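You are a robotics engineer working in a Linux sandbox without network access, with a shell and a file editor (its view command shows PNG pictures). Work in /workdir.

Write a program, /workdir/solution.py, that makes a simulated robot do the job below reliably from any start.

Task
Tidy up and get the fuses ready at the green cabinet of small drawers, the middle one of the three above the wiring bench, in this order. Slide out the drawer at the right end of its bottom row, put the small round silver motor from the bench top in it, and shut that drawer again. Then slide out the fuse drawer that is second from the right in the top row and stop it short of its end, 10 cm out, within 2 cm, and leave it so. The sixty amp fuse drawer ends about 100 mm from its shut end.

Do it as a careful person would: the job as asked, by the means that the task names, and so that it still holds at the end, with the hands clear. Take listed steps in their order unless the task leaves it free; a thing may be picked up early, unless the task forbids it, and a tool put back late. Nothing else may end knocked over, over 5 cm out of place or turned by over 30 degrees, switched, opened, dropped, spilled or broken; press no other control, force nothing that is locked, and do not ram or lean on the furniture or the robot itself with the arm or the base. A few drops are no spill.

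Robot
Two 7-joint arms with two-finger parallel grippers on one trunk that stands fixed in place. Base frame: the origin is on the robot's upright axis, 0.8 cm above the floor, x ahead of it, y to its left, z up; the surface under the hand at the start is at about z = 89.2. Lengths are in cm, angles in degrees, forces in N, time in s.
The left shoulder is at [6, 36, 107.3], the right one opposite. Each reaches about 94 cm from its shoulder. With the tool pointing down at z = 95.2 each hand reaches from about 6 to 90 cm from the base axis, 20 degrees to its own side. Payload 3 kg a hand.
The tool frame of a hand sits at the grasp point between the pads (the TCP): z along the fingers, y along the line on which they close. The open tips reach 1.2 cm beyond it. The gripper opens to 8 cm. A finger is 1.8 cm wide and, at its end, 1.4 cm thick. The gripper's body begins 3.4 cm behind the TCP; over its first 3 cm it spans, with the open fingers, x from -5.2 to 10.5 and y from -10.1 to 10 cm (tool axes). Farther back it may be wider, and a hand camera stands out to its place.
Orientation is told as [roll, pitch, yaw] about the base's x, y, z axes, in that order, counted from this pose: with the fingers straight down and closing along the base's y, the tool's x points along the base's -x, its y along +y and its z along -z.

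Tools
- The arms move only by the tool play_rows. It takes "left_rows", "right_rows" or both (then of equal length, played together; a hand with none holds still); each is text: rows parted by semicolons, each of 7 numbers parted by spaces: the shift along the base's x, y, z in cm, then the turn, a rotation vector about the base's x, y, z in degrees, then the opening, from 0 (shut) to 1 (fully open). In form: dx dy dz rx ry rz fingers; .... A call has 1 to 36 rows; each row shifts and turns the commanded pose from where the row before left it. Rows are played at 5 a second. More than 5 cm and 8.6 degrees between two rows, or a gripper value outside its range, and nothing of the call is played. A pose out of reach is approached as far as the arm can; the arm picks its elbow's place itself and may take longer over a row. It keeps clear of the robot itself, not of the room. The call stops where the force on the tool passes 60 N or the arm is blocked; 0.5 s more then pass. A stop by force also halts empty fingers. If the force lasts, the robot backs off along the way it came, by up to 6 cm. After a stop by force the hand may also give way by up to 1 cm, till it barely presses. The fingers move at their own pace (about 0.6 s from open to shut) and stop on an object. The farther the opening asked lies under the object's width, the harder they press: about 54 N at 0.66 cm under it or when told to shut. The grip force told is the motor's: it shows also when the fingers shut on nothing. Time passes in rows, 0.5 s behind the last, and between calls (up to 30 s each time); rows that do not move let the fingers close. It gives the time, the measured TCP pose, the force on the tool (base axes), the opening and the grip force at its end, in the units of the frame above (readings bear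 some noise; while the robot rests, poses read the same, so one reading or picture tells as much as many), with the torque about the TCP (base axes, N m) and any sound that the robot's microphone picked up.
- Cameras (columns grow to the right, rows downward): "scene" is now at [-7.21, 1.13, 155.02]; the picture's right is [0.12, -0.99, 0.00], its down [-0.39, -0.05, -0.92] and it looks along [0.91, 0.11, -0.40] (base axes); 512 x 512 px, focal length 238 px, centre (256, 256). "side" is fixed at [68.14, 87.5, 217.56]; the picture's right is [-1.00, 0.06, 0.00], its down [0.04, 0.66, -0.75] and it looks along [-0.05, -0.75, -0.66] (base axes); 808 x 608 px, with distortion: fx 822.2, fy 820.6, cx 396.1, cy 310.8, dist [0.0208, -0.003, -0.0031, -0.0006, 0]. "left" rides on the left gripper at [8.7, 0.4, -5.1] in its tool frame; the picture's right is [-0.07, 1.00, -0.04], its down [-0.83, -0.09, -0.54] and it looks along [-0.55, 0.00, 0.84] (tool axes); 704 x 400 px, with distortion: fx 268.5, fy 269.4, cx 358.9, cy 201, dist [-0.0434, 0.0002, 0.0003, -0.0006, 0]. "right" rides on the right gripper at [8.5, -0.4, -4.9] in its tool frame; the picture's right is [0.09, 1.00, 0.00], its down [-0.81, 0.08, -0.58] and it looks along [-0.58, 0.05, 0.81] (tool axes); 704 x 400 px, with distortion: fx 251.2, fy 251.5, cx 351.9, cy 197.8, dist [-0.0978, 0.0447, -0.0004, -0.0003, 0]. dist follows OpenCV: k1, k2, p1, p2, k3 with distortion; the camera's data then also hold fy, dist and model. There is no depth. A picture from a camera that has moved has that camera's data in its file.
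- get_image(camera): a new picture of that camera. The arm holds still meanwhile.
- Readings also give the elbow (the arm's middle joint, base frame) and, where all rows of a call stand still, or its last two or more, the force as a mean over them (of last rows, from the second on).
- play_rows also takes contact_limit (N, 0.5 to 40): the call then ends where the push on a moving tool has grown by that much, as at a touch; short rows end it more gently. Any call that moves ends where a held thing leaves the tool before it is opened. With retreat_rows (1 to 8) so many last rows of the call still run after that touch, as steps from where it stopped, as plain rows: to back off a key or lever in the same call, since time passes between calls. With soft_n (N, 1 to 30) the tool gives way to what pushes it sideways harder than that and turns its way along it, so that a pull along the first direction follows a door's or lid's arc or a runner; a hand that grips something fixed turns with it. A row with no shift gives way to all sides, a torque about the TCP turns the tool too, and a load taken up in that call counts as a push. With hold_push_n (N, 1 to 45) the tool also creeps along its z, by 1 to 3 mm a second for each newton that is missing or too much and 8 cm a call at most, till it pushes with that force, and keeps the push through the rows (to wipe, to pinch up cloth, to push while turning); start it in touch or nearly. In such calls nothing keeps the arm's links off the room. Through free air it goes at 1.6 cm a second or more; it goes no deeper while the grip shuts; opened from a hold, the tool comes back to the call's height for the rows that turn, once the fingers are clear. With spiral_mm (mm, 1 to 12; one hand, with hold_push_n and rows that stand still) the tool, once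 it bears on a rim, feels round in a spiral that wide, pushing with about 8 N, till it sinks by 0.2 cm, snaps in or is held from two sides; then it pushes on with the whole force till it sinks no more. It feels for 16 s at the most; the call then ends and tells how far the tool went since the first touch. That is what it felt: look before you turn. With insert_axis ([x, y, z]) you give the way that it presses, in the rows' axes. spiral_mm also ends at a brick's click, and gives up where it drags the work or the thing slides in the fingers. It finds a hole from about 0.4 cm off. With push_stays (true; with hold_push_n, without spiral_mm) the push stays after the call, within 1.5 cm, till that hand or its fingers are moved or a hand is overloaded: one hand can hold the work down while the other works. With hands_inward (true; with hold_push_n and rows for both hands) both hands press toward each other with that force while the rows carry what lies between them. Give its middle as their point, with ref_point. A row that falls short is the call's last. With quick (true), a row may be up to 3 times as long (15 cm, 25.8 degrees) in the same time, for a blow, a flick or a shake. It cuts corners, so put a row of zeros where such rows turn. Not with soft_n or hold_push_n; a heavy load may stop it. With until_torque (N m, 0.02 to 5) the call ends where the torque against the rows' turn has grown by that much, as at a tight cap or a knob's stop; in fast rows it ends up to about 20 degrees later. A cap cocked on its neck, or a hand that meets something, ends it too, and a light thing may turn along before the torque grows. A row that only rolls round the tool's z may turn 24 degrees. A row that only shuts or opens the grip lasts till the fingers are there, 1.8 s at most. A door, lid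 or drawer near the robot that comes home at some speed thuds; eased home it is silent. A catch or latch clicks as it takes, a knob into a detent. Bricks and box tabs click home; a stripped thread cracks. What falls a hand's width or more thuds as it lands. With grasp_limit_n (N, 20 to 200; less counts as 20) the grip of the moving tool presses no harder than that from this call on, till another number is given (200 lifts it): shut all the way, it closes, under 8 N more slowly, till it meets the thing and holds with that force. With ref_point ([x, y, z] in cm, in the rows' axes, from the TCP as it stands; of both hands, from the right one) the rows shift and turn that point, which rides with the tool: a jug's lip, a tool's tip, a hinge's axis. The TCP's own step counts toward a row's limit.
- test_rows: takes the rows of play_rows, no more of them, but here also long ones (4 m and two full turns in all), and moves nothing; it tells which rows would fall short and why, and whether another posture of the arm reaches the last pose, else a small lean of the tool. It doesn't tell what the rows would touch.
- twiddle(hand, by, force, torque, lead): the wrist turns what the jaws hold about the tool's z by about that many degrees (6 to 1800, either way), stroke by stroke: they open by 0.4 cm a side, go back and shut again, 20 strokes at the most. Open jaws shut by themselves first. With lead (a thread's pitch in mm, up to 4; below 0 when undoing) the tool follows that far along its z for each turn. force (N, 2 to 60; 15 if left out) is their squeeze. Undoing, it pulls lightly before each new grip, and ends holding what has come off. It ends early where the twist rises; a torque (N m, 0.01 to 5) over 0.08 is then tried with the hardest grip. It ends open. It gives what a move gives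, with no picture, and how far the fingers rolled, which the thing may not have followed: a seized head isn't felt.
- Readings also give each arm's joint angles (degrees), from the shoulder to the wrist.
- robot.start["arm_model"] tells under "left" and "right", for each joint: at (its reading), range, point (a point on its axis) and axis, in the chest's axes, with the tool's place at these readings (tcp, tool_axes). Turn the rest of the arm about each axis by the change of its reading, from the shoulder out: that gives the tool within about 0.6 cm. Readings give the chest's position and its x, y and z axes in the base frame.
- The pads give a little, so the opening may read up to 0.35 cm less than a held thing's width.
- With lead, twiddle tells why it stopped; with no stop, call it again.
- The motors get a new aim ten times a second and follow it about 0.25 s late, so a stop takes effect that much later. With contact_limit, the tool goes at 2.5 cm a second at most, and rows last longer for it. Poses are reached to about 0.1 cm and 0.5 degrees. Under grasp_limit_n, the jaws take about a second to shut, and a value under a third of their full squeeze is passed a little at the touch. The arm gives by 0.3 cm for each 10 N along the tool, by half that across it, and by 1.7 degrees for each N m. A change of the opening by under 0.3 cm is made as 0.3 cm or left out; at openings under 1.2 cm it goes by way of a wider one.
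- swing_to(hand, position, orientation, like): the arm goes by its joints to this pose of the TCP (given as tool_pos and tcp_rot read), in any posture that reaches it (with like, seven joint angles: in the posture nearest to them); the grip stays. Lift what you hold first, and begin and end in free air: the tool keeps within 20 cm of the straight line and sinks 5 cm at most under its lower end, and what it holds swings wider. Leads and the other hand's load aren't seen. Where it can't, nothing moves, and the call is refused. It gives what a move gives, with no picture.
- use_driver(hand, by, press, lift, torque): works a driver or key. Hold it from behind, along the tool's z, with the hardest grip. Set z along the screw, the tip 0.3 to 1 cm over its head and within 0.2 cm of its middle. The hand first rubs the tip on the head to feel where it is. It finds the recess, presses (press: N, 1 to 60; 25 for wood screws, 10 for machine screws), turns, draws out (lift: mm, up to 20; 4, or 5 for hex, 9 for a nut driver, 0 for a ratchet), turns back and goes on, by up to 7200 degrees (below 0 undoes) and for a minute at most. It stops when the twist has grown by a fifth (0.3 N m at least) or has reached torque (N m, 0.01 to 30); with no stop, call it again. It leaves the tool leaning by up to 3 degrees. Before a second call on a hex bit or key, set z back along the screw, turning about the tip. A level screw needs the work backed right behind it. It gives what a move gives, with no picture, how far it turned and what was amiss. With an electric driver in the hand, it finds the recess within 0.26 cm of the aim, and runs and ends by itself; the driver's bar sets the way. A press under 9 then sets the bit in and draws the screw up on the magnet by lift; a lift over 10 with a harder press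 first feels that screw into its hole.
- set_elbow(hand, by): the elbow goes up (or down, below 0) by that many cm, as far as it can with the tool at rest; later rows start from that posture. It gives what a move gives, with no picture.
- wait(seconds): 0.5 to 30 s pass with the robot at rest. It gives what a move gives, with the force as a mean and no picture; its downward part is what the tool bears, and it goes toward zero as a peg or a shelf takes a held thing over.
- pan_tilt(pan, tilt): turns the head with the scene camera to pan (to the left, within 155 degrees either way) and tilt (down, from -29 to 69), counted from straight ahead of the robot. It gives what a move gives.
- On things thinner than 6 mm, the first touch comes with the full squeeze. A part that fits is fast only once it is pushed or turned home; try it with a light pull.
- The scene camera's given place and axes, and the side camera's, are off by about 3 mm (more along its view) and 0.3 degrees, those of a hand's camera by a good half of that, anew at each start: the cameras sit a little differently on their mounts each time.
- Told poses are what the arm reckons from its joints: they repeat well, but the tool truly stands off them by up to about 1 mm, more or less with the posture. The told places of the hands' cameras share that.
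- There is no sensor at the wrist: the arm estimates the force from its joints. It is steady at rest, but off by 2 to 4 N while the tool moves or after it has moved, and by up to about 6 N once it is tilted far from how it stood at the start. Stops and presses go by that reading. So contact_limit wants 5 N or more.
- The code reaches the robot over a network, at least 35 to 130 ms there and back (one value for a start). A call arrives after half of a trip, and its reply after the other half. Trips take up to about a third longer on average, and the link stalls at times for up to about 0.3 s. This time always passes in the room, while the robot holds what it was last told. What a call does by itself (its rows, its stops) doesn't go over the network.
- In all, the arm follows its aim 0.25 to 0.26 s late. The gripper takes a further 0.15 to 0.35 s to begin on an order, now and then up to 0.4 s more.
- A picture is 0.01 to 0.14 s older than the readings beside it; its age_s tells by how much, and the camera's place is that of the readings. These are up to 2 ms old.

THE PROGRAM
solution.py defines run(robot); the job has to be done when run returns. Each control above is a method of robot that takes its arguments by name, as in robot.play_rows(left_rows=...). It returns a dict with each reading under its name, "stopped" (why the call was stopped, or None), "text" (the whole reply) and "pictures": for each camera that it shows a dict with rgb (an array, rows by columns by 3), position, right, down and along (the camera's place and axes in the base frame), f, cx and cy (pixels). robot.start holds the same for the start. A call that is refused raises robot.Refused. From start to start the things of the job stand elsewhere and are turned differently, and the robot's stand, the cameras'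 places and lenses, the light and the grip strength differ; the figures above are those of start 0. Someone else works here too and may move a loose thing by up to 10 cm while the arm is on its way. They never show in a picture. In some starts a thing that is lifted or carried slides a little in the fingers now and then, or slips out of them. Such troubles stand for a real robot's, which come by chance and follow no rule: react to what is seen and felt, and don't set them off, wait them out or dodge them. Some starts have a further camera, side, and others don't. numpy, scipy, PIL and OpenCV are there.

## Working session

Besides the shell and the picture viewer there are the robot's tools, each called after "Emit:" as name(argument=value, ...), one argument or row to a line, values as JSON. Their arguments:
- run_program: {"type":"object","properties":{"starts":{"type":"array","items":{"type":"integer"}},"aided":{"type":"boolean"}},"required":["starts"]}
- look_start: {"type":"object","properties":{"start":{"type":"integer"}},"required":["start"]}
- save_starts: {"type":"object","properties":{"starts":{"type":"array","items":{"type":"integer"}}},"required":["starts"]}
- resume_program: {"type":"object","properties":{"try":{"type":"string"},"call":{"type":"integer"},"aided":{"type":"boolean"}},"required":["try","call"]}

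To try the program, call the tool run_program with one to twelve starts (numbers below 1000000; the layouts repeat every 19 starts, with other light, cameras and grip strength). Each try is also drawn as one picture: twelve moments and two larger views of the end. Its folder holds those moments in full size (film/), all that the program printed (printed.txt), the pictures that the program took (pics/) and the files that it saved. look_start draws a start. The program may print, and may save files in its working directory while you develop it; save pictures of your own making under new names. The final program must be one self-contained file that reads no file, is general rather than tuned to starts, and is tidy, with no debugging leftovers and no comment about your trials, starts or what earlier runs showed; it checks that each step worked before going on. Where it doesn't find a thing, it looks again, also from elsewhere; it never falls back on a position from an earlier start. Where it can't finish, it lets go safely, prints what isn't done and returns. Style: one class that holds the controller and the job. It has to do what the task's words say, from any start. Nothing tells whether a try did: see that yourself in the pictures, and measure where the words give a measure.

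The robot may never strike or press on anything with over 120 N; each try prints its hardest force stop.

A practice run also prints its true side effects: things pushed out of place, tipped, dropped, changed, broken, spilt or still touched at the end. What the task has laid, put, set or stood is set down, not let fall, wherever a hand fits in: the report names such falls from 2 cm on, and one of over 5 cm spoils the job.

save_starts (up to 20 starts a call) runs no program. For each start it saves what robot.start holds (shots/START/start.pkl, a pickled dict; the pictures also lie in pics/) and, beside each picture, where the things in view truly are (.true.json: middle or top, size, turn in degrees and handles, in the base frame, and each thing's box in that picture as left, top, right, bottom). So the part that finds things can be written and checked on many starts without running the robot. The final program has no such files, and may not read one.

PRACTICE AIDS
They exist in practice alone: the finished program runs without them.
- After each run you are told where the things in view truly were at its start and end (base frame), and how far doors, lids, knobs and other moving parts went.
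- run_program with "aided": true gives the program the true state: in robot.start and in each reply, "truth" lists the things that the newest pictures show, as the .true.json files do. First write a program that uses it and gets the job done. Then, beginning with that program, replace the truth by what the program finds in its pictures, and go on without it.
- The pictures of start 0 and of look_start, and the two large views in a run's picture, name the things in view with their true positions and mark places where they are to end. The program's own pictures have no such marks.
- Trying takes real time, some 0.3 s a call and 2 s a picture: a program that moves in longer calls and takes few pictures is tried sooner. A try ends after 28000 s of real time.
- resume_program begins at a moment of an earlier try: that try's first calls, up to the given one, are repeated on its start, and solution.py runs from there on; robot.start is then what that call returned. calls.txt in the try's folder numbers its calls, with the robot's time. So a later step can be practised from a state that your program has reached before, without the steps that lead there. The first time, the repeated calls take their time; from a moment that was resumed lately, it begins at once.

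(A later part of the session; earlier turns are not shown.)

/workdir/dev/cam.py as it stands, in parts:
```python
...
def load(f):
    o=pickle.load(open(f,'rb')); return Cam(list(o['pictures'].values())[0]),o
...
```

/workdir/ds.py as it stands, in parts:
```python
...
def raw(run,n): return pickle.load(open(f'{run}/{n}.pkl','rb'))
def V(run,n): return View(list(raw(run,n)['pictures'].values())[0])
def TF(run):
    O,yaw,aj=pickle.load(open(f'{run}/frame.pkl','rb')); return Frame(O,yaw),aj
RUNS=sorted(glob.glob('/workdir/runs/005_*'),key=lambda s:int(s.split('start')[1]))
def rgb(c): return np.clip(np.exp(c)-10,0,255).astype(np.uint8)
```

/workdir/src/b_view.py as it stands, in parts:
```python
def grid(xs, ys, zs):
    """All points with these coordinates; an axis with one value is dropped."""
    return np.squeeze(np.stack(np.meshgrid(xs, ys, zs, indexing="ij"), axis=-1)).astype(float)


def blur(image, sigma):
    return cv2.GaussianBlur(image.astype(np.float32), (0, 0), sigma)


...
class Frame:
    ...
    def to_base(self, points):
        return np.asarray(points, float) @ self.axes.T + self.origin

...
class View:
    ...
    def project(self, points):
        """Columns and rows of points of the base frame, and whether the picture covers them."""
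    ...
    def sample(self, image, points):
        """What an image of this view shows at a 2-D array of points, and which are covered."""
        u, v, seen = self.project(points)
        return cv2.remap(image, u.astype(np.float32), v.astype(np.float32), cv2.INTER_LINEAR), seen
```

```bash
cd /workdir && cat ds.py && cat dev/lib.py && cat dev/e3.py && cat dev/kin.py && cat mp.py mont.py
```

```text
import glob,pickle,time,sys,os
for f in sorted(glob.glob('/workdir/src/[a-f]_*.py')): exec(open(f).read())
from PIL import Image
np.set_printoptions(suppress=True,precision=2,linewidth=200)
def raw(run,n): return pickle.load(open(f'{run}/{n}.pkl','rb'))
def V(run,n): return View(list(raw(run,n)['pictures'].values())[0])
def TF(run):
    O,yaw,aj=pickle.load(open(f'{run}/frame.pkl','rb')); return Frame(O,yaw),aj
RUNS=sorted(glob.glob('/workdir/runs/005_*'),key=lambda s:int(s.split('start')[1]))
def rgb(c): return np.clip(np.exp(c)-10,0,255).astype(np.uint8)
import numpy as np, cv2, pickle, os
from scipy.spatial.transform import Rotation as Rot
DOWN=np.diag([-1.,1.,-1.])
def ori(r,p,y): return Rot.from_euler('xyz',[r,p,y],degrees=True)
class R_:
    def __init__(s,robot):
        s.r=robot; s.s=robot.start; s.n=0
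    def pos(s,h): return np.array(s.s[h+'_tool_pos'],float)
    def rot(s,h): return ori(*s.s[h+'_tcp_rot'])
    def show(s,h,tag=''):
        print(tag,h,'t',s.s['clock'],s.s[h+'_tool_pos'],s.s[h+'_tcp_rot'],'F',s.s[h+'_wrist_force'],'w',s.s[h+'_gripper_width'],s.s[h+'_grasp_force'],'q',[int(x) for x in s.s[h+'_joint angles']],'e',int(s.s[h+'_elbow'][2]),s.s.get('stopped') or '')
    def move(s,h,p,rot=None,g=1,step=4.,astep=8.,still=0,tag='',**kw):
        d=np.array(p,float)-s.pos(h)
        rv=np.zeros(3) if rot is None else (rot*s.rot(h).inv()).as_rotvec(degrees=True)
        n=int(max(1,np.ceil(np.linalg.norm(d)/step),np.ceil(np.linalg.norm(rv)/astep)))
        row=' '.join('%.4f'%v for v in [*(d/n),*(rv/n),g])
        rows=[row]*n+['0 0 0 0 0 0 %f'%g]*still
        s.s=s.r.play_rows(**{h+'_rows':';'.join(rows)},**kw); s.show(h,tag)
        return s.s
    def pic(s,c,name):
        o=s.r.get_image(camera=c); p=o['pictures'][c]
        pickle.dump(o,open(name+'.pkl','wb'))
        return p
def truth(o): 
    t=o['truth']
    if isinstance(t,dict): t=t['things']
    return {x['name']:x for x in t}
def O3(a): return Rot.from_euler('ZYZ',[a[0],-a[1],-a[2]],degrees=True)
class J(R_):
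    def __init__(s,robot):
        super().__init__(robot); s.a={'left':np.zeros(3),'right':np.zeros(3)}; s.g={'left':1,'right':1}; s.emin=999
    def go(s,h,p=None,a=None,g=None,step=4.,still=0,tag='',**kw):
        p0=s.pos(h); p=p0 if p is None else np.array(p,float); a0=s.a[h]; a=a0 if a is None else np.array(a,float)
        if g is not None: s.g[h]=g
        n=int(max(1,np.ceil(np.linalg.norm(p-p0)/step),np.ceil(np.hypot(abs(a-a0)[1],abs(a-a0)[0]+abs(a-a0)[2])/7)))
        prev=s.rot(h); rows=[]
        for i in range(1,n+1):
            R=O3(a0+(a-a0)*i/n); rows.append(' '.join('%.4f'%v for v in [*((p-p0)/n),*(R*prev.inv()).as_rotvec(degrees=True),s.g[h]])); prev=R
        rows+=['0 0 0 0 0 0 %f'%s.g[h]]*still
        for k in range(0,len(rows),36):
            s.s=s.r.play_rows(**{h+'_rows':';'.join(rows[k:k+36])},**kw)
            if s.s['stopped']: break
        s.a[h]=a; s.emin=min(s.emin,s.s[h+'_elbow'][2])
        err=np.linalg.norm(s.pos(h)-p)
        s.log.write(f"{tag} {h} t{s.s['clock']} {np.round(s.loc(s.pos(h)),2)} {a} err {err:.2f} F {s.s[h+'_wrist_force']} w {s.s[h+'_gripper_width']} {s.s[h+'_grasp_force']} q {[int(x) for x in s.s[h+'_joint angles']]} e {s.s[h+'_elbow'][2]:.0f} {(s.s['stopped'] or '')[:90]}\n"); s.log.flush()
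def wd(h,p,a):
    z=O3(a).apply([0,0,-1]); d=p-[6,36 if h=='left' else -36,107.3]; al=d@z
    return np.hypot(al-20.7,np.linalg.norm(d-al*z)-8.8)
def run(robot):
    r=J(robot); r.log=open('log.txt','w')
    T=truth(robot.start)
    a=T['small motor drawer']; ax=np.array(a['axis']);ax/=np.linalg.norm(ax); H=np.array(a['handles'][0])
    yaw=np.degrees(np.arctan2(-ax[1],-ax[0])); X=-ax; L=np.cross([0,0,1],X); U=np.array([0,0,1.])
    O=H+X*a['now']; P=lambda x,y,z:O+X*x+L*y+U*z; r.loc=lambda p:np.array([X,L,U])@(np.array(p)-O)
    pickle.dump((O,yaw,a['now']),open('frame.pkl','wb'))
    h='left' if O[1]>0 else 'right'; sg=1 if h=='left' else -1; S=180*sg
    r.go('left',[45,42,118]); r.go('right',[45,-42,118])
    robot.pan_tilt(pan=5,tilt=12); r.pic('scene','sc')
    r.go(h,[48,sg*25,135],[yaw,45,0]); r.go(h,P(-22,10+sg*8,12),[yaw,105,S]); r.pic(h,'c0')
    r.go(h,P(-22,10-sg*8,12)); r.pic(h,'c1')
    d=a['now']
    r.go(h,P(-d-9,4,0),[yaw,100,S]); r.pic(h,'h2'); r.go(h,P(-d-9,-4,0)); r.pic(h,'h3'); r.go(h,P(-d-4,0,0),[yaw,90,S],g=.6); r.pic(h,'h0')
    r.go(h,P(-d,0,0),contact_limit=10); r.pic(h,'h1')
    r.go(h,g=0,still=1,tag='closed')
    r.go(h,P(-12,0,0),step=1,soft_n=5,tag='pull')
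    r.go(h,P(-13.6,0,0),step=.15,contact_limit=12,tag='pull')
    r.go(h,g=.6); r.go(h,P(-19,0,0))
    r.go(h,P(-19,0,8),[yaw,65,S],g=1)
    r.go(h,P(-12,3,8)); r.pic(h,'d0')
    r.go(h,P(-12,-3,8)); r.pic(h,'d1')
    ms=[np.round(r.loc(t['centre'])+[10.7,0,0],1).tolist() for t in r.s['truth'] if t['name']=='small motor' and t['centre'][2]>120]
    r.go(h,P(-25,sg*5,6),[yaw,45,S]); r.go(h,P(-26,sg*5,2),[yaw,20,0])
    r.go(h,P(-30,4+sg*18,-8),[yaw,-12,0]); r.pic(h,'a0')
    r.go(h,P(-30,4-sg*12,-8)); r.pic(h,'a1')
    r.go(h,P(-25,4-sg*10,-18),[yaw,-10,0]); r.pic(h,'b1')
    r.go(h,P(-25,4+sg*10,-18)); r.pic(h,'b0')
    def motor():
        o=robot.get_image(camera='scene'); t=[t for t in o['truth'] if t['name']=='small motor' and t['centre'][2]<120][0]
        return r.loc(t['centre']),t
    m,t=motor()
    r.go(h,P(-22,m[1],-26),[yaw,10,0]); r.pic(h,'b2')
    r.go(h,P(m[0]-1,m[1],-32),[yaw,15,0],contact_limit=10); r.pic(h,'b3')
    m2,t=motor(); moved=np.round(m2-m,1); m=m2
    if np.linalg.norm(moved)>.3: r.go(h,P(m[0]-1,m[1],-32),contact_limit=10); r.pic(h,'b4')
    r.go(h,P(m[0],m[1],m[2]+t['size'][2]/2-.4),contact_limit=10); r.pic(h,'b5')
    r.go(h,g=0,still=1,tag='grip'); w=r.s[h+'_gripper_width']
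    r.go(h,P(m[0],m[1],-32),step=1.); r.pic(h,'g0')
    slips=0
    while r.s[h+'_gripper_width']<1 and slips<3:
        slips+=1; m,t=motor(); r.log.write(f"SLIP {np.round(m,1)} {t['tilt']}\n")
        r.go(h,P(m[0]-1,m[1],-32),g=1,still=3); r.pic(h,'s%d'%slips)
        r.go(h,P(m[0],m[1],m[2]+t['size'][2]/2-.4),contact_limit=10)
        r.go(h,g=0,still=1,tag='grip'); w=r.s[h+'_gripper_width']
        r.go(h,P(m[0],m[1],-32),step=.5)
    r.go(h,P(-23,2,-24),step=2); r.go(h,P(-22,0,8),[yaw,30,0],step=3)
    x=-10.7+3.0
    t1=next(t for t in range(25,60) if wd(h,P(x,0,7.8),[yaw,t,0])<70.8); t2=next(t for t in range(25,60) if wd(h,P(x,0,2),[yaw,t,0])<70.8)
    r.go(h,P(x,0,7.8),[yaw,t1,0],step=2); r.pic(h,'g1')
    r.go(h,P(x,0,2.5),[yaw,t2,0],step=.5,contact_limit=8,tag='down')
    r.go(h,P(x,0,0),step=.15,contact_limit=7,tag='down'); r.pic(h,'g2'); r.pic('side','sd')
    gap=[round(float(t['foot_top_z'][0]-O[2]+1.4),2) for t in r.s['truth'] if t['name']=='small motor']
    zz=r.loc(r.pos(h))[2]
    r.go(h,g=(w+.6)/8,still=1); r.go(h,P(x,0,7.8),[yaw,t1,0],step=1); r.pic(h,'g3')
    r.go(h,P(-23,0,8),[yaw,45,0]); r.go(h,P(-21,0,8),[yaw,65,S],g=1)
    r.go(h,P(-12,3,8)); r.pic(h,'d2')
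    r.go(h,P(-12,-3,8)); r.pic(h,'d3')
    r.go(h,P(-18,0,8)); r.go(h,P(-18,0,0),[yaw,90,S],g=0); r.pic(h,'p0')
    r.go(h,P(-2.6,0,0),step=.5,contact_limit=15,tag='push'); r.go(h,P(-1,0,0),step=.1,contact_limit=15,tag='push'); r.go(h,P(-8,0,0),g=1); r.pic(h,'p1')
    F=P(0,9.52,18.6); h2=min(['left','right'],key=lambda k:wd(k,F,[yaw,100,0]))
    r.go(h,P(-22,sg*8,10))
    if h2!=h:
        r.go(h,[48,sg*25,135],[0,45,0]); r.go(h,[45,sg*42,118],[0,0,0]); h=h2; sg=-sg; S=-S
        r.go(h,[48,sg*25,135],[yaw,45,0])
    r.go(h,P(-22,8+sg*8,14),[yaw,100,S]); r.pic(h,'f0')
    r.go(h,P(-22,8-sg*8,14)); r.pic(h,'f1')
    r.go(h,P(-6,9.52,18.6),g=.6); r.pic(h,'f2')
    r.go(h,F,contact_limit=10,tag='in'); r.pic(h,'f3'); r.go(h,g=0,still=1)
    r.go(h,r.pos(h)-10*X,step=1,soft_n=5,tag='pull'); r.go(h,g=.6); r.go(h,P(-16,9.52,18.6)); 
    r.go(h,P(-22,9.52+5,18.6),g=1); r.pic(h,'f4'); r.go(h,P(-22,9.52-5,18.6)); r.pic(h,'f5')
    r.log.write(f'SUM in {ms} moved {moved} tilt {t1} {t2} z {zz:.2f} gap {gap} emin {r.emin} slips {slips}\n')
import numpy as np,pickle
from scipy.spatial.transform import Rotation as Rot
from scipy.optimize import least_squares
AM=pickle.load(open('/workdir/shots/0/start.pkl','rb'))['arm_model']
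DOWN=np.diag([-1.,1.,-1.])
def fk(h,q):
    m=AM[h];R=np.eye(3);t=np.zeros(3);pts=[]
    for i in range(7):
        p=np.array(m['point'][i]);a=np.array(m['axis'][i]);pts.append(R@p+t)
        Ri=Rot.from_rotvec(a/np.linalg.norm(a)*np.radians(q[i]-m['at'][i])).as_matrix()
        t=t+R@(p-Ri@p);R=R@Ri
    o=np.array([0,0,107.3])
    return R@np.array(m['tcp'])+t+o,R@np.array(m['tool_axes']).T,np.array(pts)+o
def ik(h,p,R,q0,w=0.002):
    rg=np.array(AM[h]['range'])
    def f(q):
        a,b,_=fk(h,q)
        return np.r_[a-p,Rot.from_matrix(b@R.T).as_rotvec()*30,(q-q0)*w]
    s=least_squares(f,np.clip(q0,rg[:,0]+1,rg[:,1]-1),bounds=(rg[:,0],rg[:,1]))
    return s.x,np.linalg.norm(s.fun[:6])
import sys,pickle
from PIL import Image
run=sys.argv[1]; cols=int(sys.argv[2]); sc=float(sys.argv[3])
ims=[]
for n in sys.argv[4:]:
    o=pickle.load(open(f'{run}/{n}.pkl','rb')); c,p=list(o['pictures'].items())[0]
    i=Image.fromarray(p['rgb'])
    if c in('left','right'): i=i.rotate(180)
    else: i=i.resize((int(i.width*400/i.height),400))
    ims.append(i.resize((int(i.width*sc),int(i.height*sc)),Image.LANCZOS))
w=max(i.width for i in ims);h=max(i.height for i in ims)
W=Image.new('RGB',(w*cols,h*((len(ims)+cols-1)//cols)))
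for k,i in enumerate(ims): W.paste(i,((k%cols)*w,(k//cols)*h))
W.save('pics/a.png')
import sys
from PIL import Image
out=sys.argv[1]; cols=int(sys.argv[2]); sc=float(sys.argv[3]); ims=[Image.open(f) for f in sys.argv[4:]]
ims=[i.resize((int(i.width*sc),int(i.height*sc)),Image.LANCZOS) for i in ims]
w=max(i.width for i in ims);h=max(i.height for i in ims)
W=Image.new('RGB',(w*cols,h*((len(ims)+cols-1)//cols)))
for k,i in enumerate(ims): W.paste(i,((k%cols)*w,(k//cols)*h))
W.save(out)
```

```bash
cd /workdir && python mp.py runs/005_start3 2 1 a0 a1 b0 b1 b2 b3 && cat tv2.py tv3.py; python - <<'E'
import pickle,json
o=pickle.load(open('/workdir/runs/005_start3/b0.pkl','rb'))
for t in o['truth']: print({k:v for k,v in t.items()})
print(pickle.load(open('/workdir/shots/0/start.pkl','rb'))['arm_model']['left'])
E
```

```text
from ds import *
cols=[]
for run in RUNS:
    T,aj=TF(run); ims=[]
    for n in ['a0','a1','b0','b1','b2','b3']:
        o=raw(run,n); ms=[t for t in o['truth'] if t['name']=='small motor' and t['centre'][2]<120]
        if ms: m=ms[0]
        c=np.array(m['centre']); c[2]=m['foot_top_z'][1]
        im,_=V(run,n).sample(V(run,n).colour,c+grid(np.arange(4,-4,-1/15),np.arange(4,-4,-1/15),0)); ims.append(rgb(im))
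    cols.append(np.vstack(ims))
Image.fromarray(np.hstack(cols)).save('pics/a.png')
from ds import *
cols=[]
for s in (5,8,11,13):
    run=f'runs/005_start{s}'; T,aj=TF(run); ims=[]
    for n in ['a0','b1']:
        v=V(run,n); P=T.to_base(grid(np.arange(15,-50,-.18),np.arange(36,-28,-.18),-40.2))
        im,seen=v.sample(v.colour,P); c=blur(im,1.2); red=c[...,0]-c[...,1]; red-=np.median(red[seen])
        if n=='a0': ims.append(np.clip(rgb(im)*1.5,0,255).astype(np.uint8)*seen[...,None])
        ims.append(cv2.applyColorMap(np.clip((red+.1)/.5*255,0,255).astype(np.uint8),cv2.COLORMAP_JET)[...,::-1]*seen[...,None])
    cols.append(np.vstack(ims))
Image.fromarray(np.hstack(cols)).save('pics/a.png')
{'name': 'small motor drawer', 'centre': [74.9, 5.9, 131.2], 'handles': [[66.5, 6.7, 131.0]], 'moves': 'slides', 'axis': [-1.0, 0.09, 0.0], 'now': 13.26, 'shut_open': [0.0, 13.3]}
{'name': 'small motor', 'centre': [60.9, 10.8, 92.3], 'size': [2.8, 2.7, 3.0], 'yaw': -103.0, 'tilt': 0, 'foot_top_z': [90.8, 93.8]}
{'name': 'small motor drawer compartment', 'top': [76.2, 5.8, 129.6], 'size': [7.9, 14.0], 'yaw': -95.0}
{'name': 'sixty amp fuse drawer', 'centre': [89.0, 14.3, 149.8], 'handles': [[80.5, 15.0, 149.6]], 'moves': 'slides', 'axis': [-1.0, 0.09, 0.0], 'now': 0.0, 'shut_open': [0.0, 13.3]}
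{'name': 'test fan rotor', 'centre': [39.7, 24.1, 98.8], 'moves': 'turns', 'axis': [1.0, -0.09, 0.0], 'pivot': [40.8, 24.0, 98.8], 'now': 0.0, 'shut_open': [0.0, 360.0]}
{'name': 'supply connector lead', 'centre': [60.0, 30.9, 91.2], 'corners': [[71.6, 34.4, 92.0], [55.6, 45.5, 91.1], [40.2, 40.7, 92.7], [65.2, 14.7, 91.1]], 'top_z': 92.7}
{'name': 'test fan', 'centre': [42.8, 23.8, 95.6], 'size': [17.0, 11.0, 9.7], 'yaw': -95.0, 'tilt': 0, 'foot_top_z': [90.8, 100.5]}
{'name': 'bench power supply output switch', 'centre': [70.1, 30.2, 95.2], 'handles': [[69.7, 30.2, 94.9]], 'moves': 'turns', 'axis': [0.09, 1.0, 0.0], 'pivot': [71.5, 30.1, 95.8], 'now': -0.0, 'shut_open': [0.0, 50.0]}
{'name': 'water jug', 'centre': [28.0, -36.4, 98.3], 'size': [16.5, 11.3, 15.0], 'yaw': -155.0, 'tilt': 0, 'foot_top_z': [90.8, 105.8]}
{'name': 'bench power supply voltage dial', 'centre': [70.7, 37.5, 96.3], 'handles': [[70.3, 37.5, 96.3]], 'moves': 'turns', 'axis': [1.0, -0.09, 0.0], 'pivot': [72.1, 37.3, 96.3], 'now': 0.0, 'shut_open': [0.0, 180.0]}
{'name': 'ultrasonic bath start button', 'centre': [62.4, -37.6, 94.8], 'handles': [[62.1, -37.6, 94.8]], 'moves': 'slides', 'axis': [1.0, -0.09, 0.0], 'now': -0.0, 'shut_open': [0.0, 0.4]}
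{'name': 'carburetor jet', 'centre': [45.0, -27.6, 92.8], 'size': [3.2, 2.8, 4.0], 'yaw': -95.0, 'tilt': 0, 'foot_top_z': [90.8, 94.8]}
{'name': 'red charger clamp', 'centre': [42.9, -57.5, 92.5], 'size': [2.8, 2.8, 3.4], 'yaw': -95.0, 'tilt': 0, 'foot_top_z': [90.8, 94.2]}
{'name': 'coil winder crank', 'centre': [42.7, -3.3, 102.7], 'handles': [[26.6, -1.9, 107.8]], 'moves': 'turns', 'axis': [1.0, -0.09, 0.0], 'pivot': [36.5, -2.8, 101.8], 'now': 0.0, 'shut_open': [0.0, 360.0]}
{'name': 'coil winder reset button', 'centre': [39.5, -3.0, 106.5], 'handles': [[39.5, -3.0, 106.8]], 'moves': 'slides', 'axis': [0.0, 0.0, -1.0], 'now': -0.0, 'shut_open': [0.0, 0.4]}
{'name': 'small motor', 'centre': [76.7, 6.2, 131.1], 'size': [2.8, 2.7, 3.0], 'yaw': 12.0, 'tilt': 0, 'foot_top_z': [129.6, 132.6]}
{'at': [1.12, -5.75, -1.02, 90.45, -0.12, 95.3, 0.08], 'range': [[-164.0, 164.0], [-99.0, 99.0], [-164.0, 164.0], [6.0, 174.0], [-164.0, 164.0], [-33.0, 179.0], [-209.0, 119.0]], 'point': [[6.0, 36.0, 0.0], [6.0, 36.0, 0.0], [2.83, 36.06, 31.44], [11.04, 36.05, 32.27], [48.52, 36.0, 44.03], [48.52, 36.0, 44.03], [57.32, 35.99, 33.33]], 'axis': [[0.0, 0.0, -1.0], [0.0196, 0.9998, 0.0], [0.1002, -0.002, -0.995], [0.0018, 1.0, -0.0018], [-0.9957, 0.0017, -0.0924], [0.0017, 1.0, 0.0002], [0.0, -0.0002, 1.0]], 'slides': [False, False, False, False, False, False, False], 'tcp': [57.32, 35.99, 23.33], 'tool_axes': [[-1.0, 0.0003, 0.0], [0.0003, 1.0, 0.0002], [0.0, 0.0002, -1.0]]}
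```

View /workdir/pics/a.png

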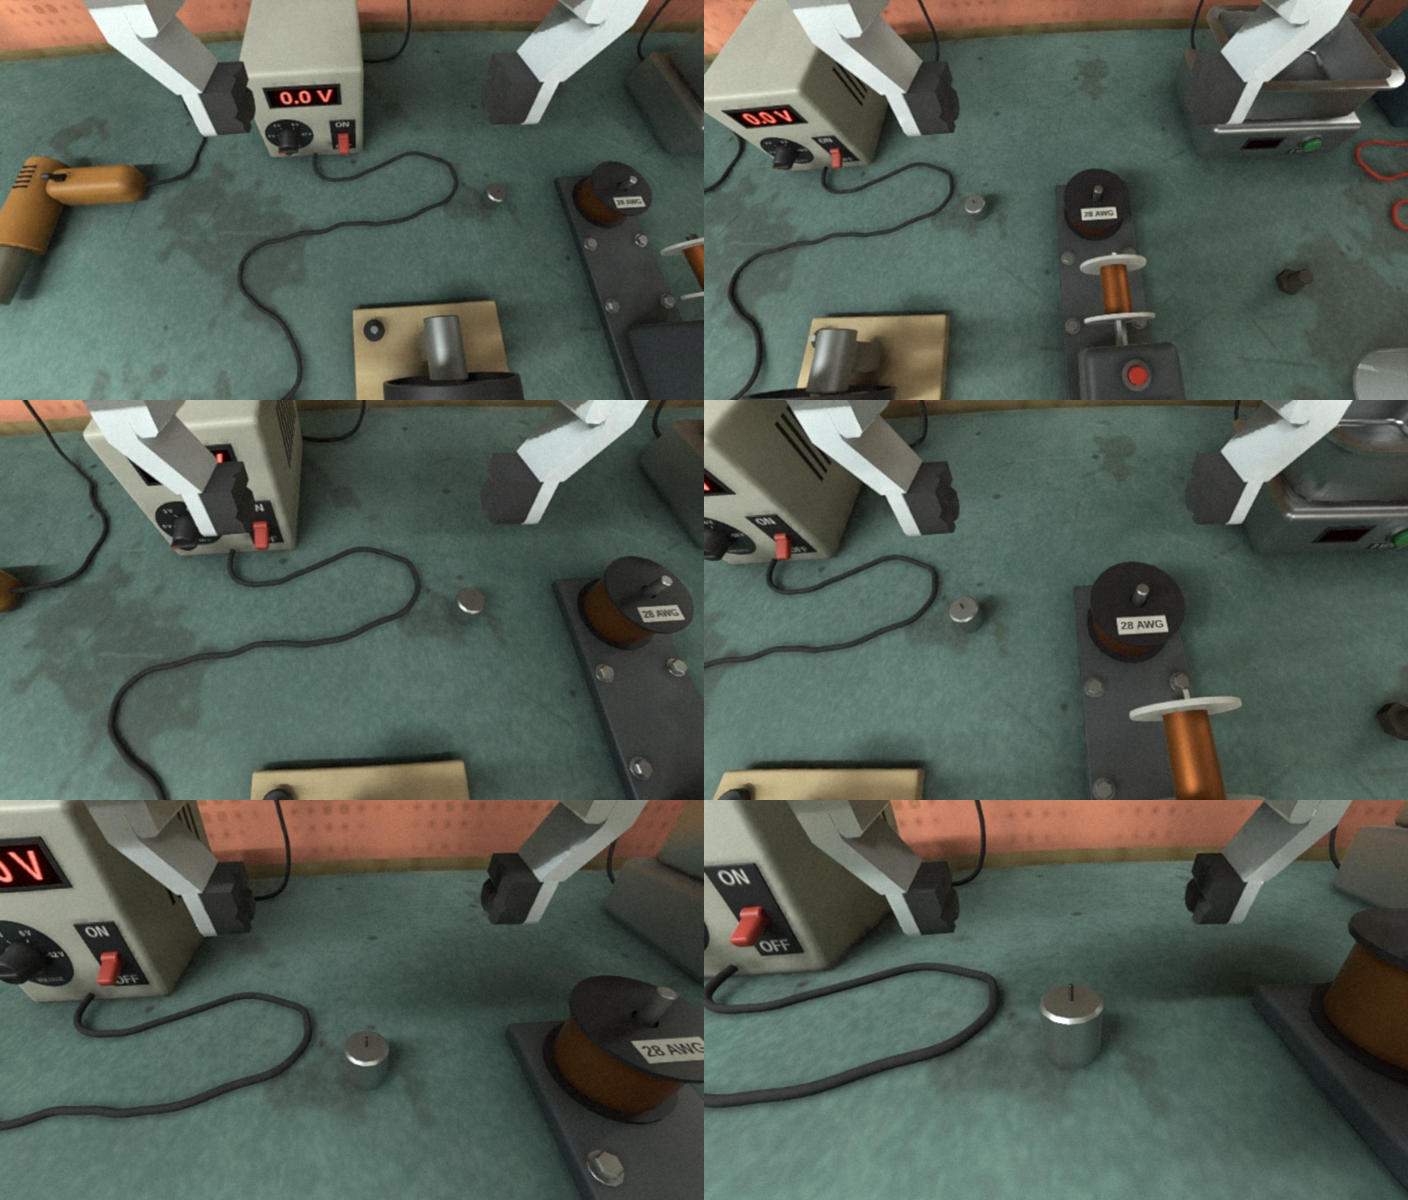

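View /workdir/start0/pics/000_side.png

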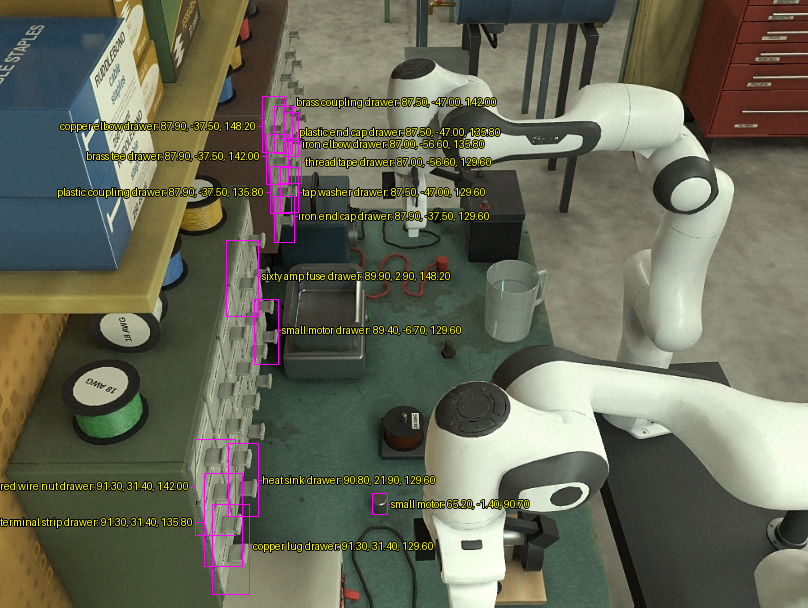

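```bash
cd /workdir && python - <<'E'
import json,glob
for s in range(20):
    seen=set()
    for f in glob.glob(f'shots/{s}/**/*.true.json',recursive=True):
        t=json.load(open(f)); t=t['things'] if isinstance(t,dict) else t
        for x in t:
            if x['name']=='small motor' and x['centre'][2]<120: seen.add(str((x['centre'],x['size'],x['tilt'],x['foot_top_z'])))
    print(s,seen)
E
cat > src/d_bench.py <<'E'


def bench_height(views, frame):
    """The height, in the cabinet's frame, at which two views agree on the bench top, or None."""
    def agreement(z, step):
        points = frame.to_base(grid(np.arange(-36, 4, step), np.arange(-16, 24, step), z))
        (a, seen_a), (b, seen_b) = (view.sample(blur(view.grey, 1.5), points) for view in views)
        a, b = a - blur(a, 6), b - blur(b, 6)
        local = blur(a * b, 8) / np.sqrt(blur(a * a, 8) * blur(b * b, 8) + 1e-12)
        return np.mean(np.maximum(local, 0) ** 2 * (seen_a & seen_b))

    rough = max(np.arange(-50, -30, 0.5), key=lambda z: agreement(z, 0.25))
    height = max(rough + np.arange(-0.6, 0.6, 0.05), key=lambda z: agreement(z, 0.15))
    bench_height.t = agreement(height, 0.15), agreement(height - 3, 0.15)  #DEV
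    return float(height) if agreement(height, 0.15) > 2 * agreement(height - 3, 0.15) else None
E
cat > tv4.py <<'E'
from ds import *
for run in RUNS:
    T,aj=TF(run)
    m=[t for t in raw(run,'b1')['truth'] if t['name']=='small motor' and t['centre'][2]<120][0]
    z=m['foot_top_z'][0]-T.origin[2]; out=[]
    for p in (('a0','a1'),('b0','b1'),('a1','b1')):
        t=time.time(); h=bench_height([V(run,n) for n in p],T); out+=[h-z if h else np.nan,*bench_height.t]
    print(run[-7:],round(z,2),np.array(out),round(time.time()-t,1))
E
python tv4.py
```

```text
0 {'([65.2, -1.4, 90.7], [2.7, 2.6, 3.1], 0, [89.2, 92.3])'}
1 {'([57.5, 6.8, 91.7], [2.8, 2.7, 3.0], 0, [90.2, 93.2])'}
2 {'([64.4, -3.1, 91.6], [2.4, 2.4, 3.2], 0, [90.0, 93.2])'}
3 {'([60.9, 10.8, 92.3], [2.8, 2.7, 3.0], 0, [90.8, 93.8])'}
4 {'([67.5, -2.2, 91.6], [2.8, 2.7, 2.8], 0, [90.2, 93.0])'}
5 {'([60.6, -3.4, 91.3], [2.8, 2.7, 3.2], 0, [89.6, 92.9])'}
6 {'([62.4, 7.9, 90.5], [2.6, 2.6, 2.9], 0, [89.0, 91.9])'}
7 {'([66.0, -6.1, 91.6], [2.6, 2.5, 3.0], 0, [90.1, 93.1])'}
8 {'([62.7, 2.1, 90.5], [2.4, 2.4, 3.0], 0, [89.0, 92.0])'}
9 {'([63.8, 11.9, 92.0], [2.7, 2.6, 3.2], 0, [90.4, 93.6])'}
10 {'([63.6, -0.5, 91.7], [2.8, 2.7, 3.2], 0, [90.1, 93.3])'}
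11 {'([62.4, 2.7, 92.2], [2.7, 2.6, 2.9], 0, [90.8, 93.7])'}
12 {'([55.8, 4.6, 91.4], [2.8, 2.7, 2.8], 0, [90.0, 92.8])'}
13 {'([64.4, 1.5, 91.9], [2.7, 2.7, 3.2], 0, [90.3, 93.4])'}
14 {'([65.4, -7.6, 91.2], [2.8, 2.7, 3.0], 0, [89.7, 92.7])'}
15 {'([63.5, -2.2, 90.6], [2.4, 2.4, 3.1], 0, [89.0, 92.1])'}
16 {'([69.7, 7.6, 90.8], [2.5, 2.5, 3.1], 0, [89.2, 92.3])'}
17 {'([58.2, -3.5, 91.3], [2.6, 2.5, 3.2], 0, [89.7, 92.9])'}
18 {'([62.8, -7.1, 90.8], [2.4, 2.3, 2.8], 0, [89.4, 92.2])'}
19 {'([65.2, -1.4, 90.7], [2.7, 2.6, 3.1], 0, [89.2, 92.3])'}
_start0 -40.1 [-0.15  0.43  0.09  0.    0.42  0.1    nan  0.65  0.43] 0.5
_start2 -40.2 [-0.3   0.34  0.12 -0.1   0.41  0.14   nan  0.64  0.46] 0.4
_start3 -40.2 [0.15 0.37 0.09 0.15 0.4  0.1   nan 0.6  0.38] 0.4
_start5 -40.2 [-0.5   0.41  0.12 -0.35  0.41  0.13   nan  0.61  0.43] 0.4
_start6 -40.2 [-0.3   0.44  0.09 -0.1   0.44  0.1    nan  0.6   0.41] 0.4
_start8 -40.2 [-0.1   0.43  0.12 -0.05  0.41  0.13   nan  0.66  0.44] 0.4
_start9 -40.2 [0.15 0.35 0.09 0.25 0.36 0.1   nan 0.54 0.37] 0.4
start10 -40.2 [-0.35  0.34  0.13 -0.05  0.34  0.13   nan  0.54  0.38] 0.4
start11 -40.1 [-0.05  0.41  0.12 -0.05  0.42  0.12   nan  0.63  0.45] 0.4
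start12 -40.2 [0.1  0.4  0.12 0.1  0.42 0.12  nan 0.64 0.43] 0.4
start13 -40.1 [0.05 0.38 0.12 0.15 0.37 0.13  nan 0.57 0.38] 0.4
start14 -40.2 [-0.2   0.41  0.09 -0.1   0.4   0.1    nan  0.57  0.42] 0.4
```

```bash
cd /workdir && cat > tv2.py <<'E'
from ds import *
cols=[]
for run in RUNS:
    T,aj=TF(run); ims=[]
    for n in ['a1','b0','b1','b2','b3','b5']:
        o=raw(run,n); ms=[t for t in o['truth'] if t['name']=='small motor' and t['centre'][2]<120]
        if ms: m=ms[0]
        v=V(run,n); c=np.array(m['centre']); u,w,_=v.project(c); d=np.linalg.norm(c-v.position); r=260*3.6/d
        g=np.linspace(r,-r,130); im=cv2.remap(v.colour,*[a.astype(np.float32) for a in np.meshgrid(u+g,w+g)],cv2.INTER_CUBIC); ims.append(rgb(im+.25))
    cols.append(np.vstack(ims))
Image.fromarray(np.hstack(cols)).save('pics/a.png')
E
python tv2.py
```

```text
(no output)
```

View /workdir/pics/a.png

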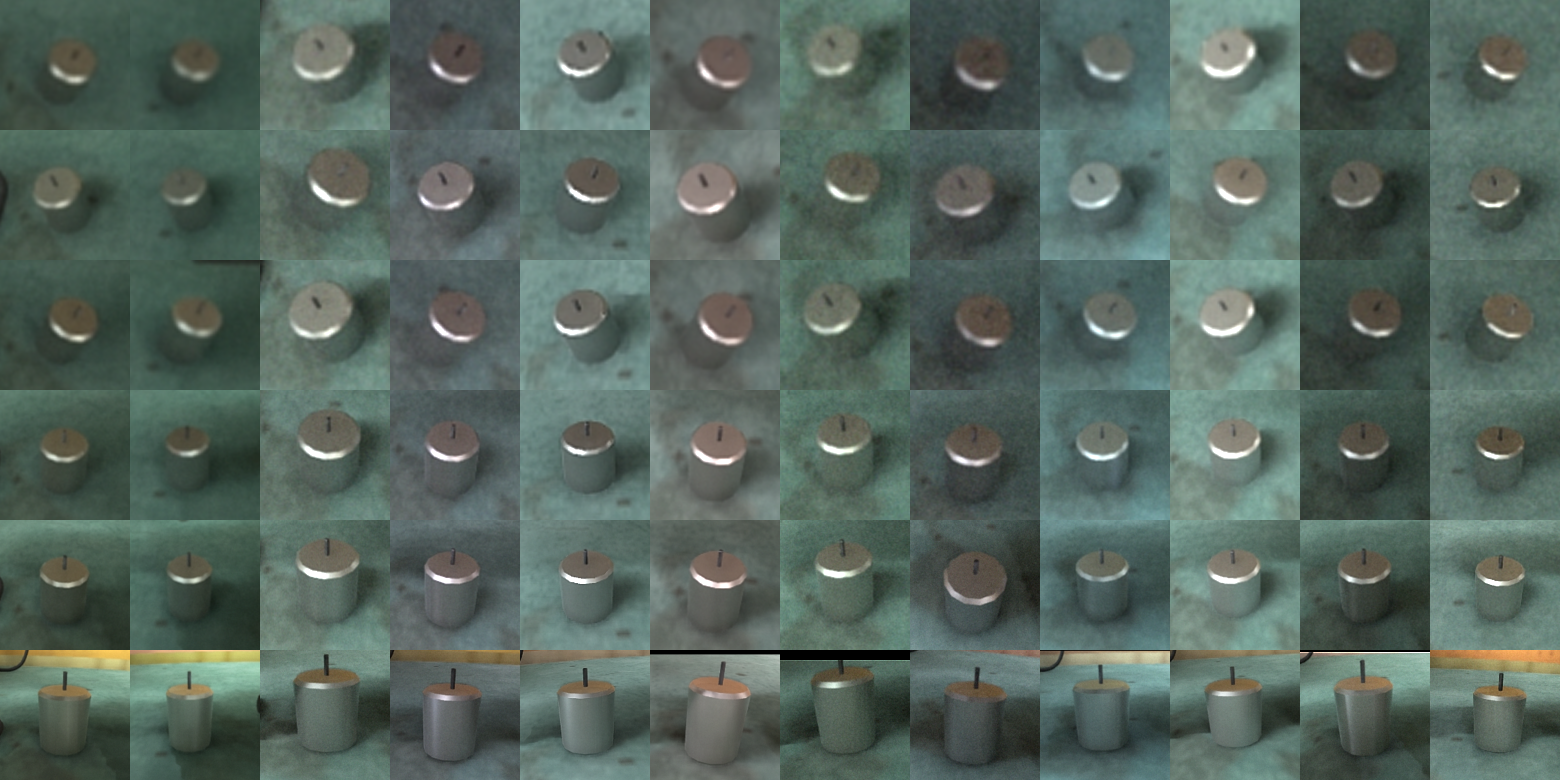

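```bash
cd /workdir && grep -h SUM runs/005_*/log.txt | cut -c1-170; python - <<'E'
from ds import *
rows=[]
for s in (0,5,9,10):
    run=f'runs/005_start{s}'
    rows.append(np.hstack([rgb(V(run,n).colour)[:,100:620] for n in ('d0','d2','d3')]))
Image.fromarray(np.vstack(rows)).resize((1248,1280)).save('pics/a.png')
print(pickle.load(open('/workdir/shots/0/start.pkl','rb'))['arm_model']['right']['range'])
E
```

```text
SUM in [[7.6, 0.3, 0.2], [12.5, 0.1, 0.2]] moved [0. 0. 0.] tilt 33 25 z 1.62 gap [-0.0, 0.1, 0.1] emin 124.3 slips 0
SUM in [[7.6, 0.4, 0.2], [12.5, 0.2, 0.2]] moved [-5.1 -0.1  0. ] tilt 33 25 z 1.59 gap [-0.0, -0.0, -0.0] emin 125.38 slips 0
SUM in [[7.6, 0.3, 0.1], [12.4, 0.1, 0.1]] moved [0. 0. 0.] tilt 39 29 z 1.49 gap [0.1, 0.1, 0.1] emin 119.89 slips 0
SUM in [[7.5, 0.4, 0.0], [12.4, 0.1, 0.0]] moved [0. 0. 0.] tilt 25 25 z 1.16 gap [0.0, 0.0, 0.0] emin 116.52 slips 0
SUM in [[7.6, 0.3, 0.3], [12.4, 0.1, 0.3]] moved [0. 0. 0.] tilt 39 29 z 1.79 gap [-0.0, 0.1, 0.1] emin 122.2 slips 0
SUM in [[7.6, 0.4, 0.1], [12.4, 0.1, 0.1]] moved [0. 0. 0.] tilt 31 25 z 1.48 gap [-0.1, -0.0, -0.0] emin 128.31 slips 0
SUM in [[7.6, 0.4, 0.2], [12.4, 0.1, 0.2]] moved [0. 0. 0.] tilt 30 25 z 1.59 gap [0.0, 0.0, 0.0] emin 126.2 slips 0
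SUM in [[7.6, 0.4, 0.1], [12.5, 0.1, 0.1]] moved [0. 0. 0.] tilt 32 25 z 1.41 gap [-0.1, -0.0, -0.0] emin 132.8 slips 0
SUM in [[7.6, 0.4, 0.3], [12.5, 0.1, 0.3]] moved [0. 0. 0.] tilt 28 25 z 1.93 gap [-0.0, -0.0, -0.0] emin 127.91 slips 0
SUM in [[7.6, 0.4, 0.1], [12.4, 0.1, 0.1]] moved [0. 0. 0.] tilt 25 25 z 1.36 gap [0.0, 0.0, 0.0] emin 133.58 slips 0
SUM in [[7.6, 0.4, 0.1], [12.4, 0.1, 0.1]] moved [0. 0. 0.] tilt 35 26 z 1.35 gap [0.0, 0.0, 0.0] emin 113.8 slips 0
SUM in [[7.5, 0.4, 0.2], [12.4, 0.1, 0.2]] moved [0. 0. 0.] tilt 32 25 z 1.08 gap [-38.8, -0.0, -0.0] emin 131.8 slips 0
[[-164.0, 164.0], [-99.0, 99.0], [-164.0, 164.0], [6.0, 174.0], [-164.0, 164.0], [-33.0, 179.0], [-209.0, 119.0]]
```

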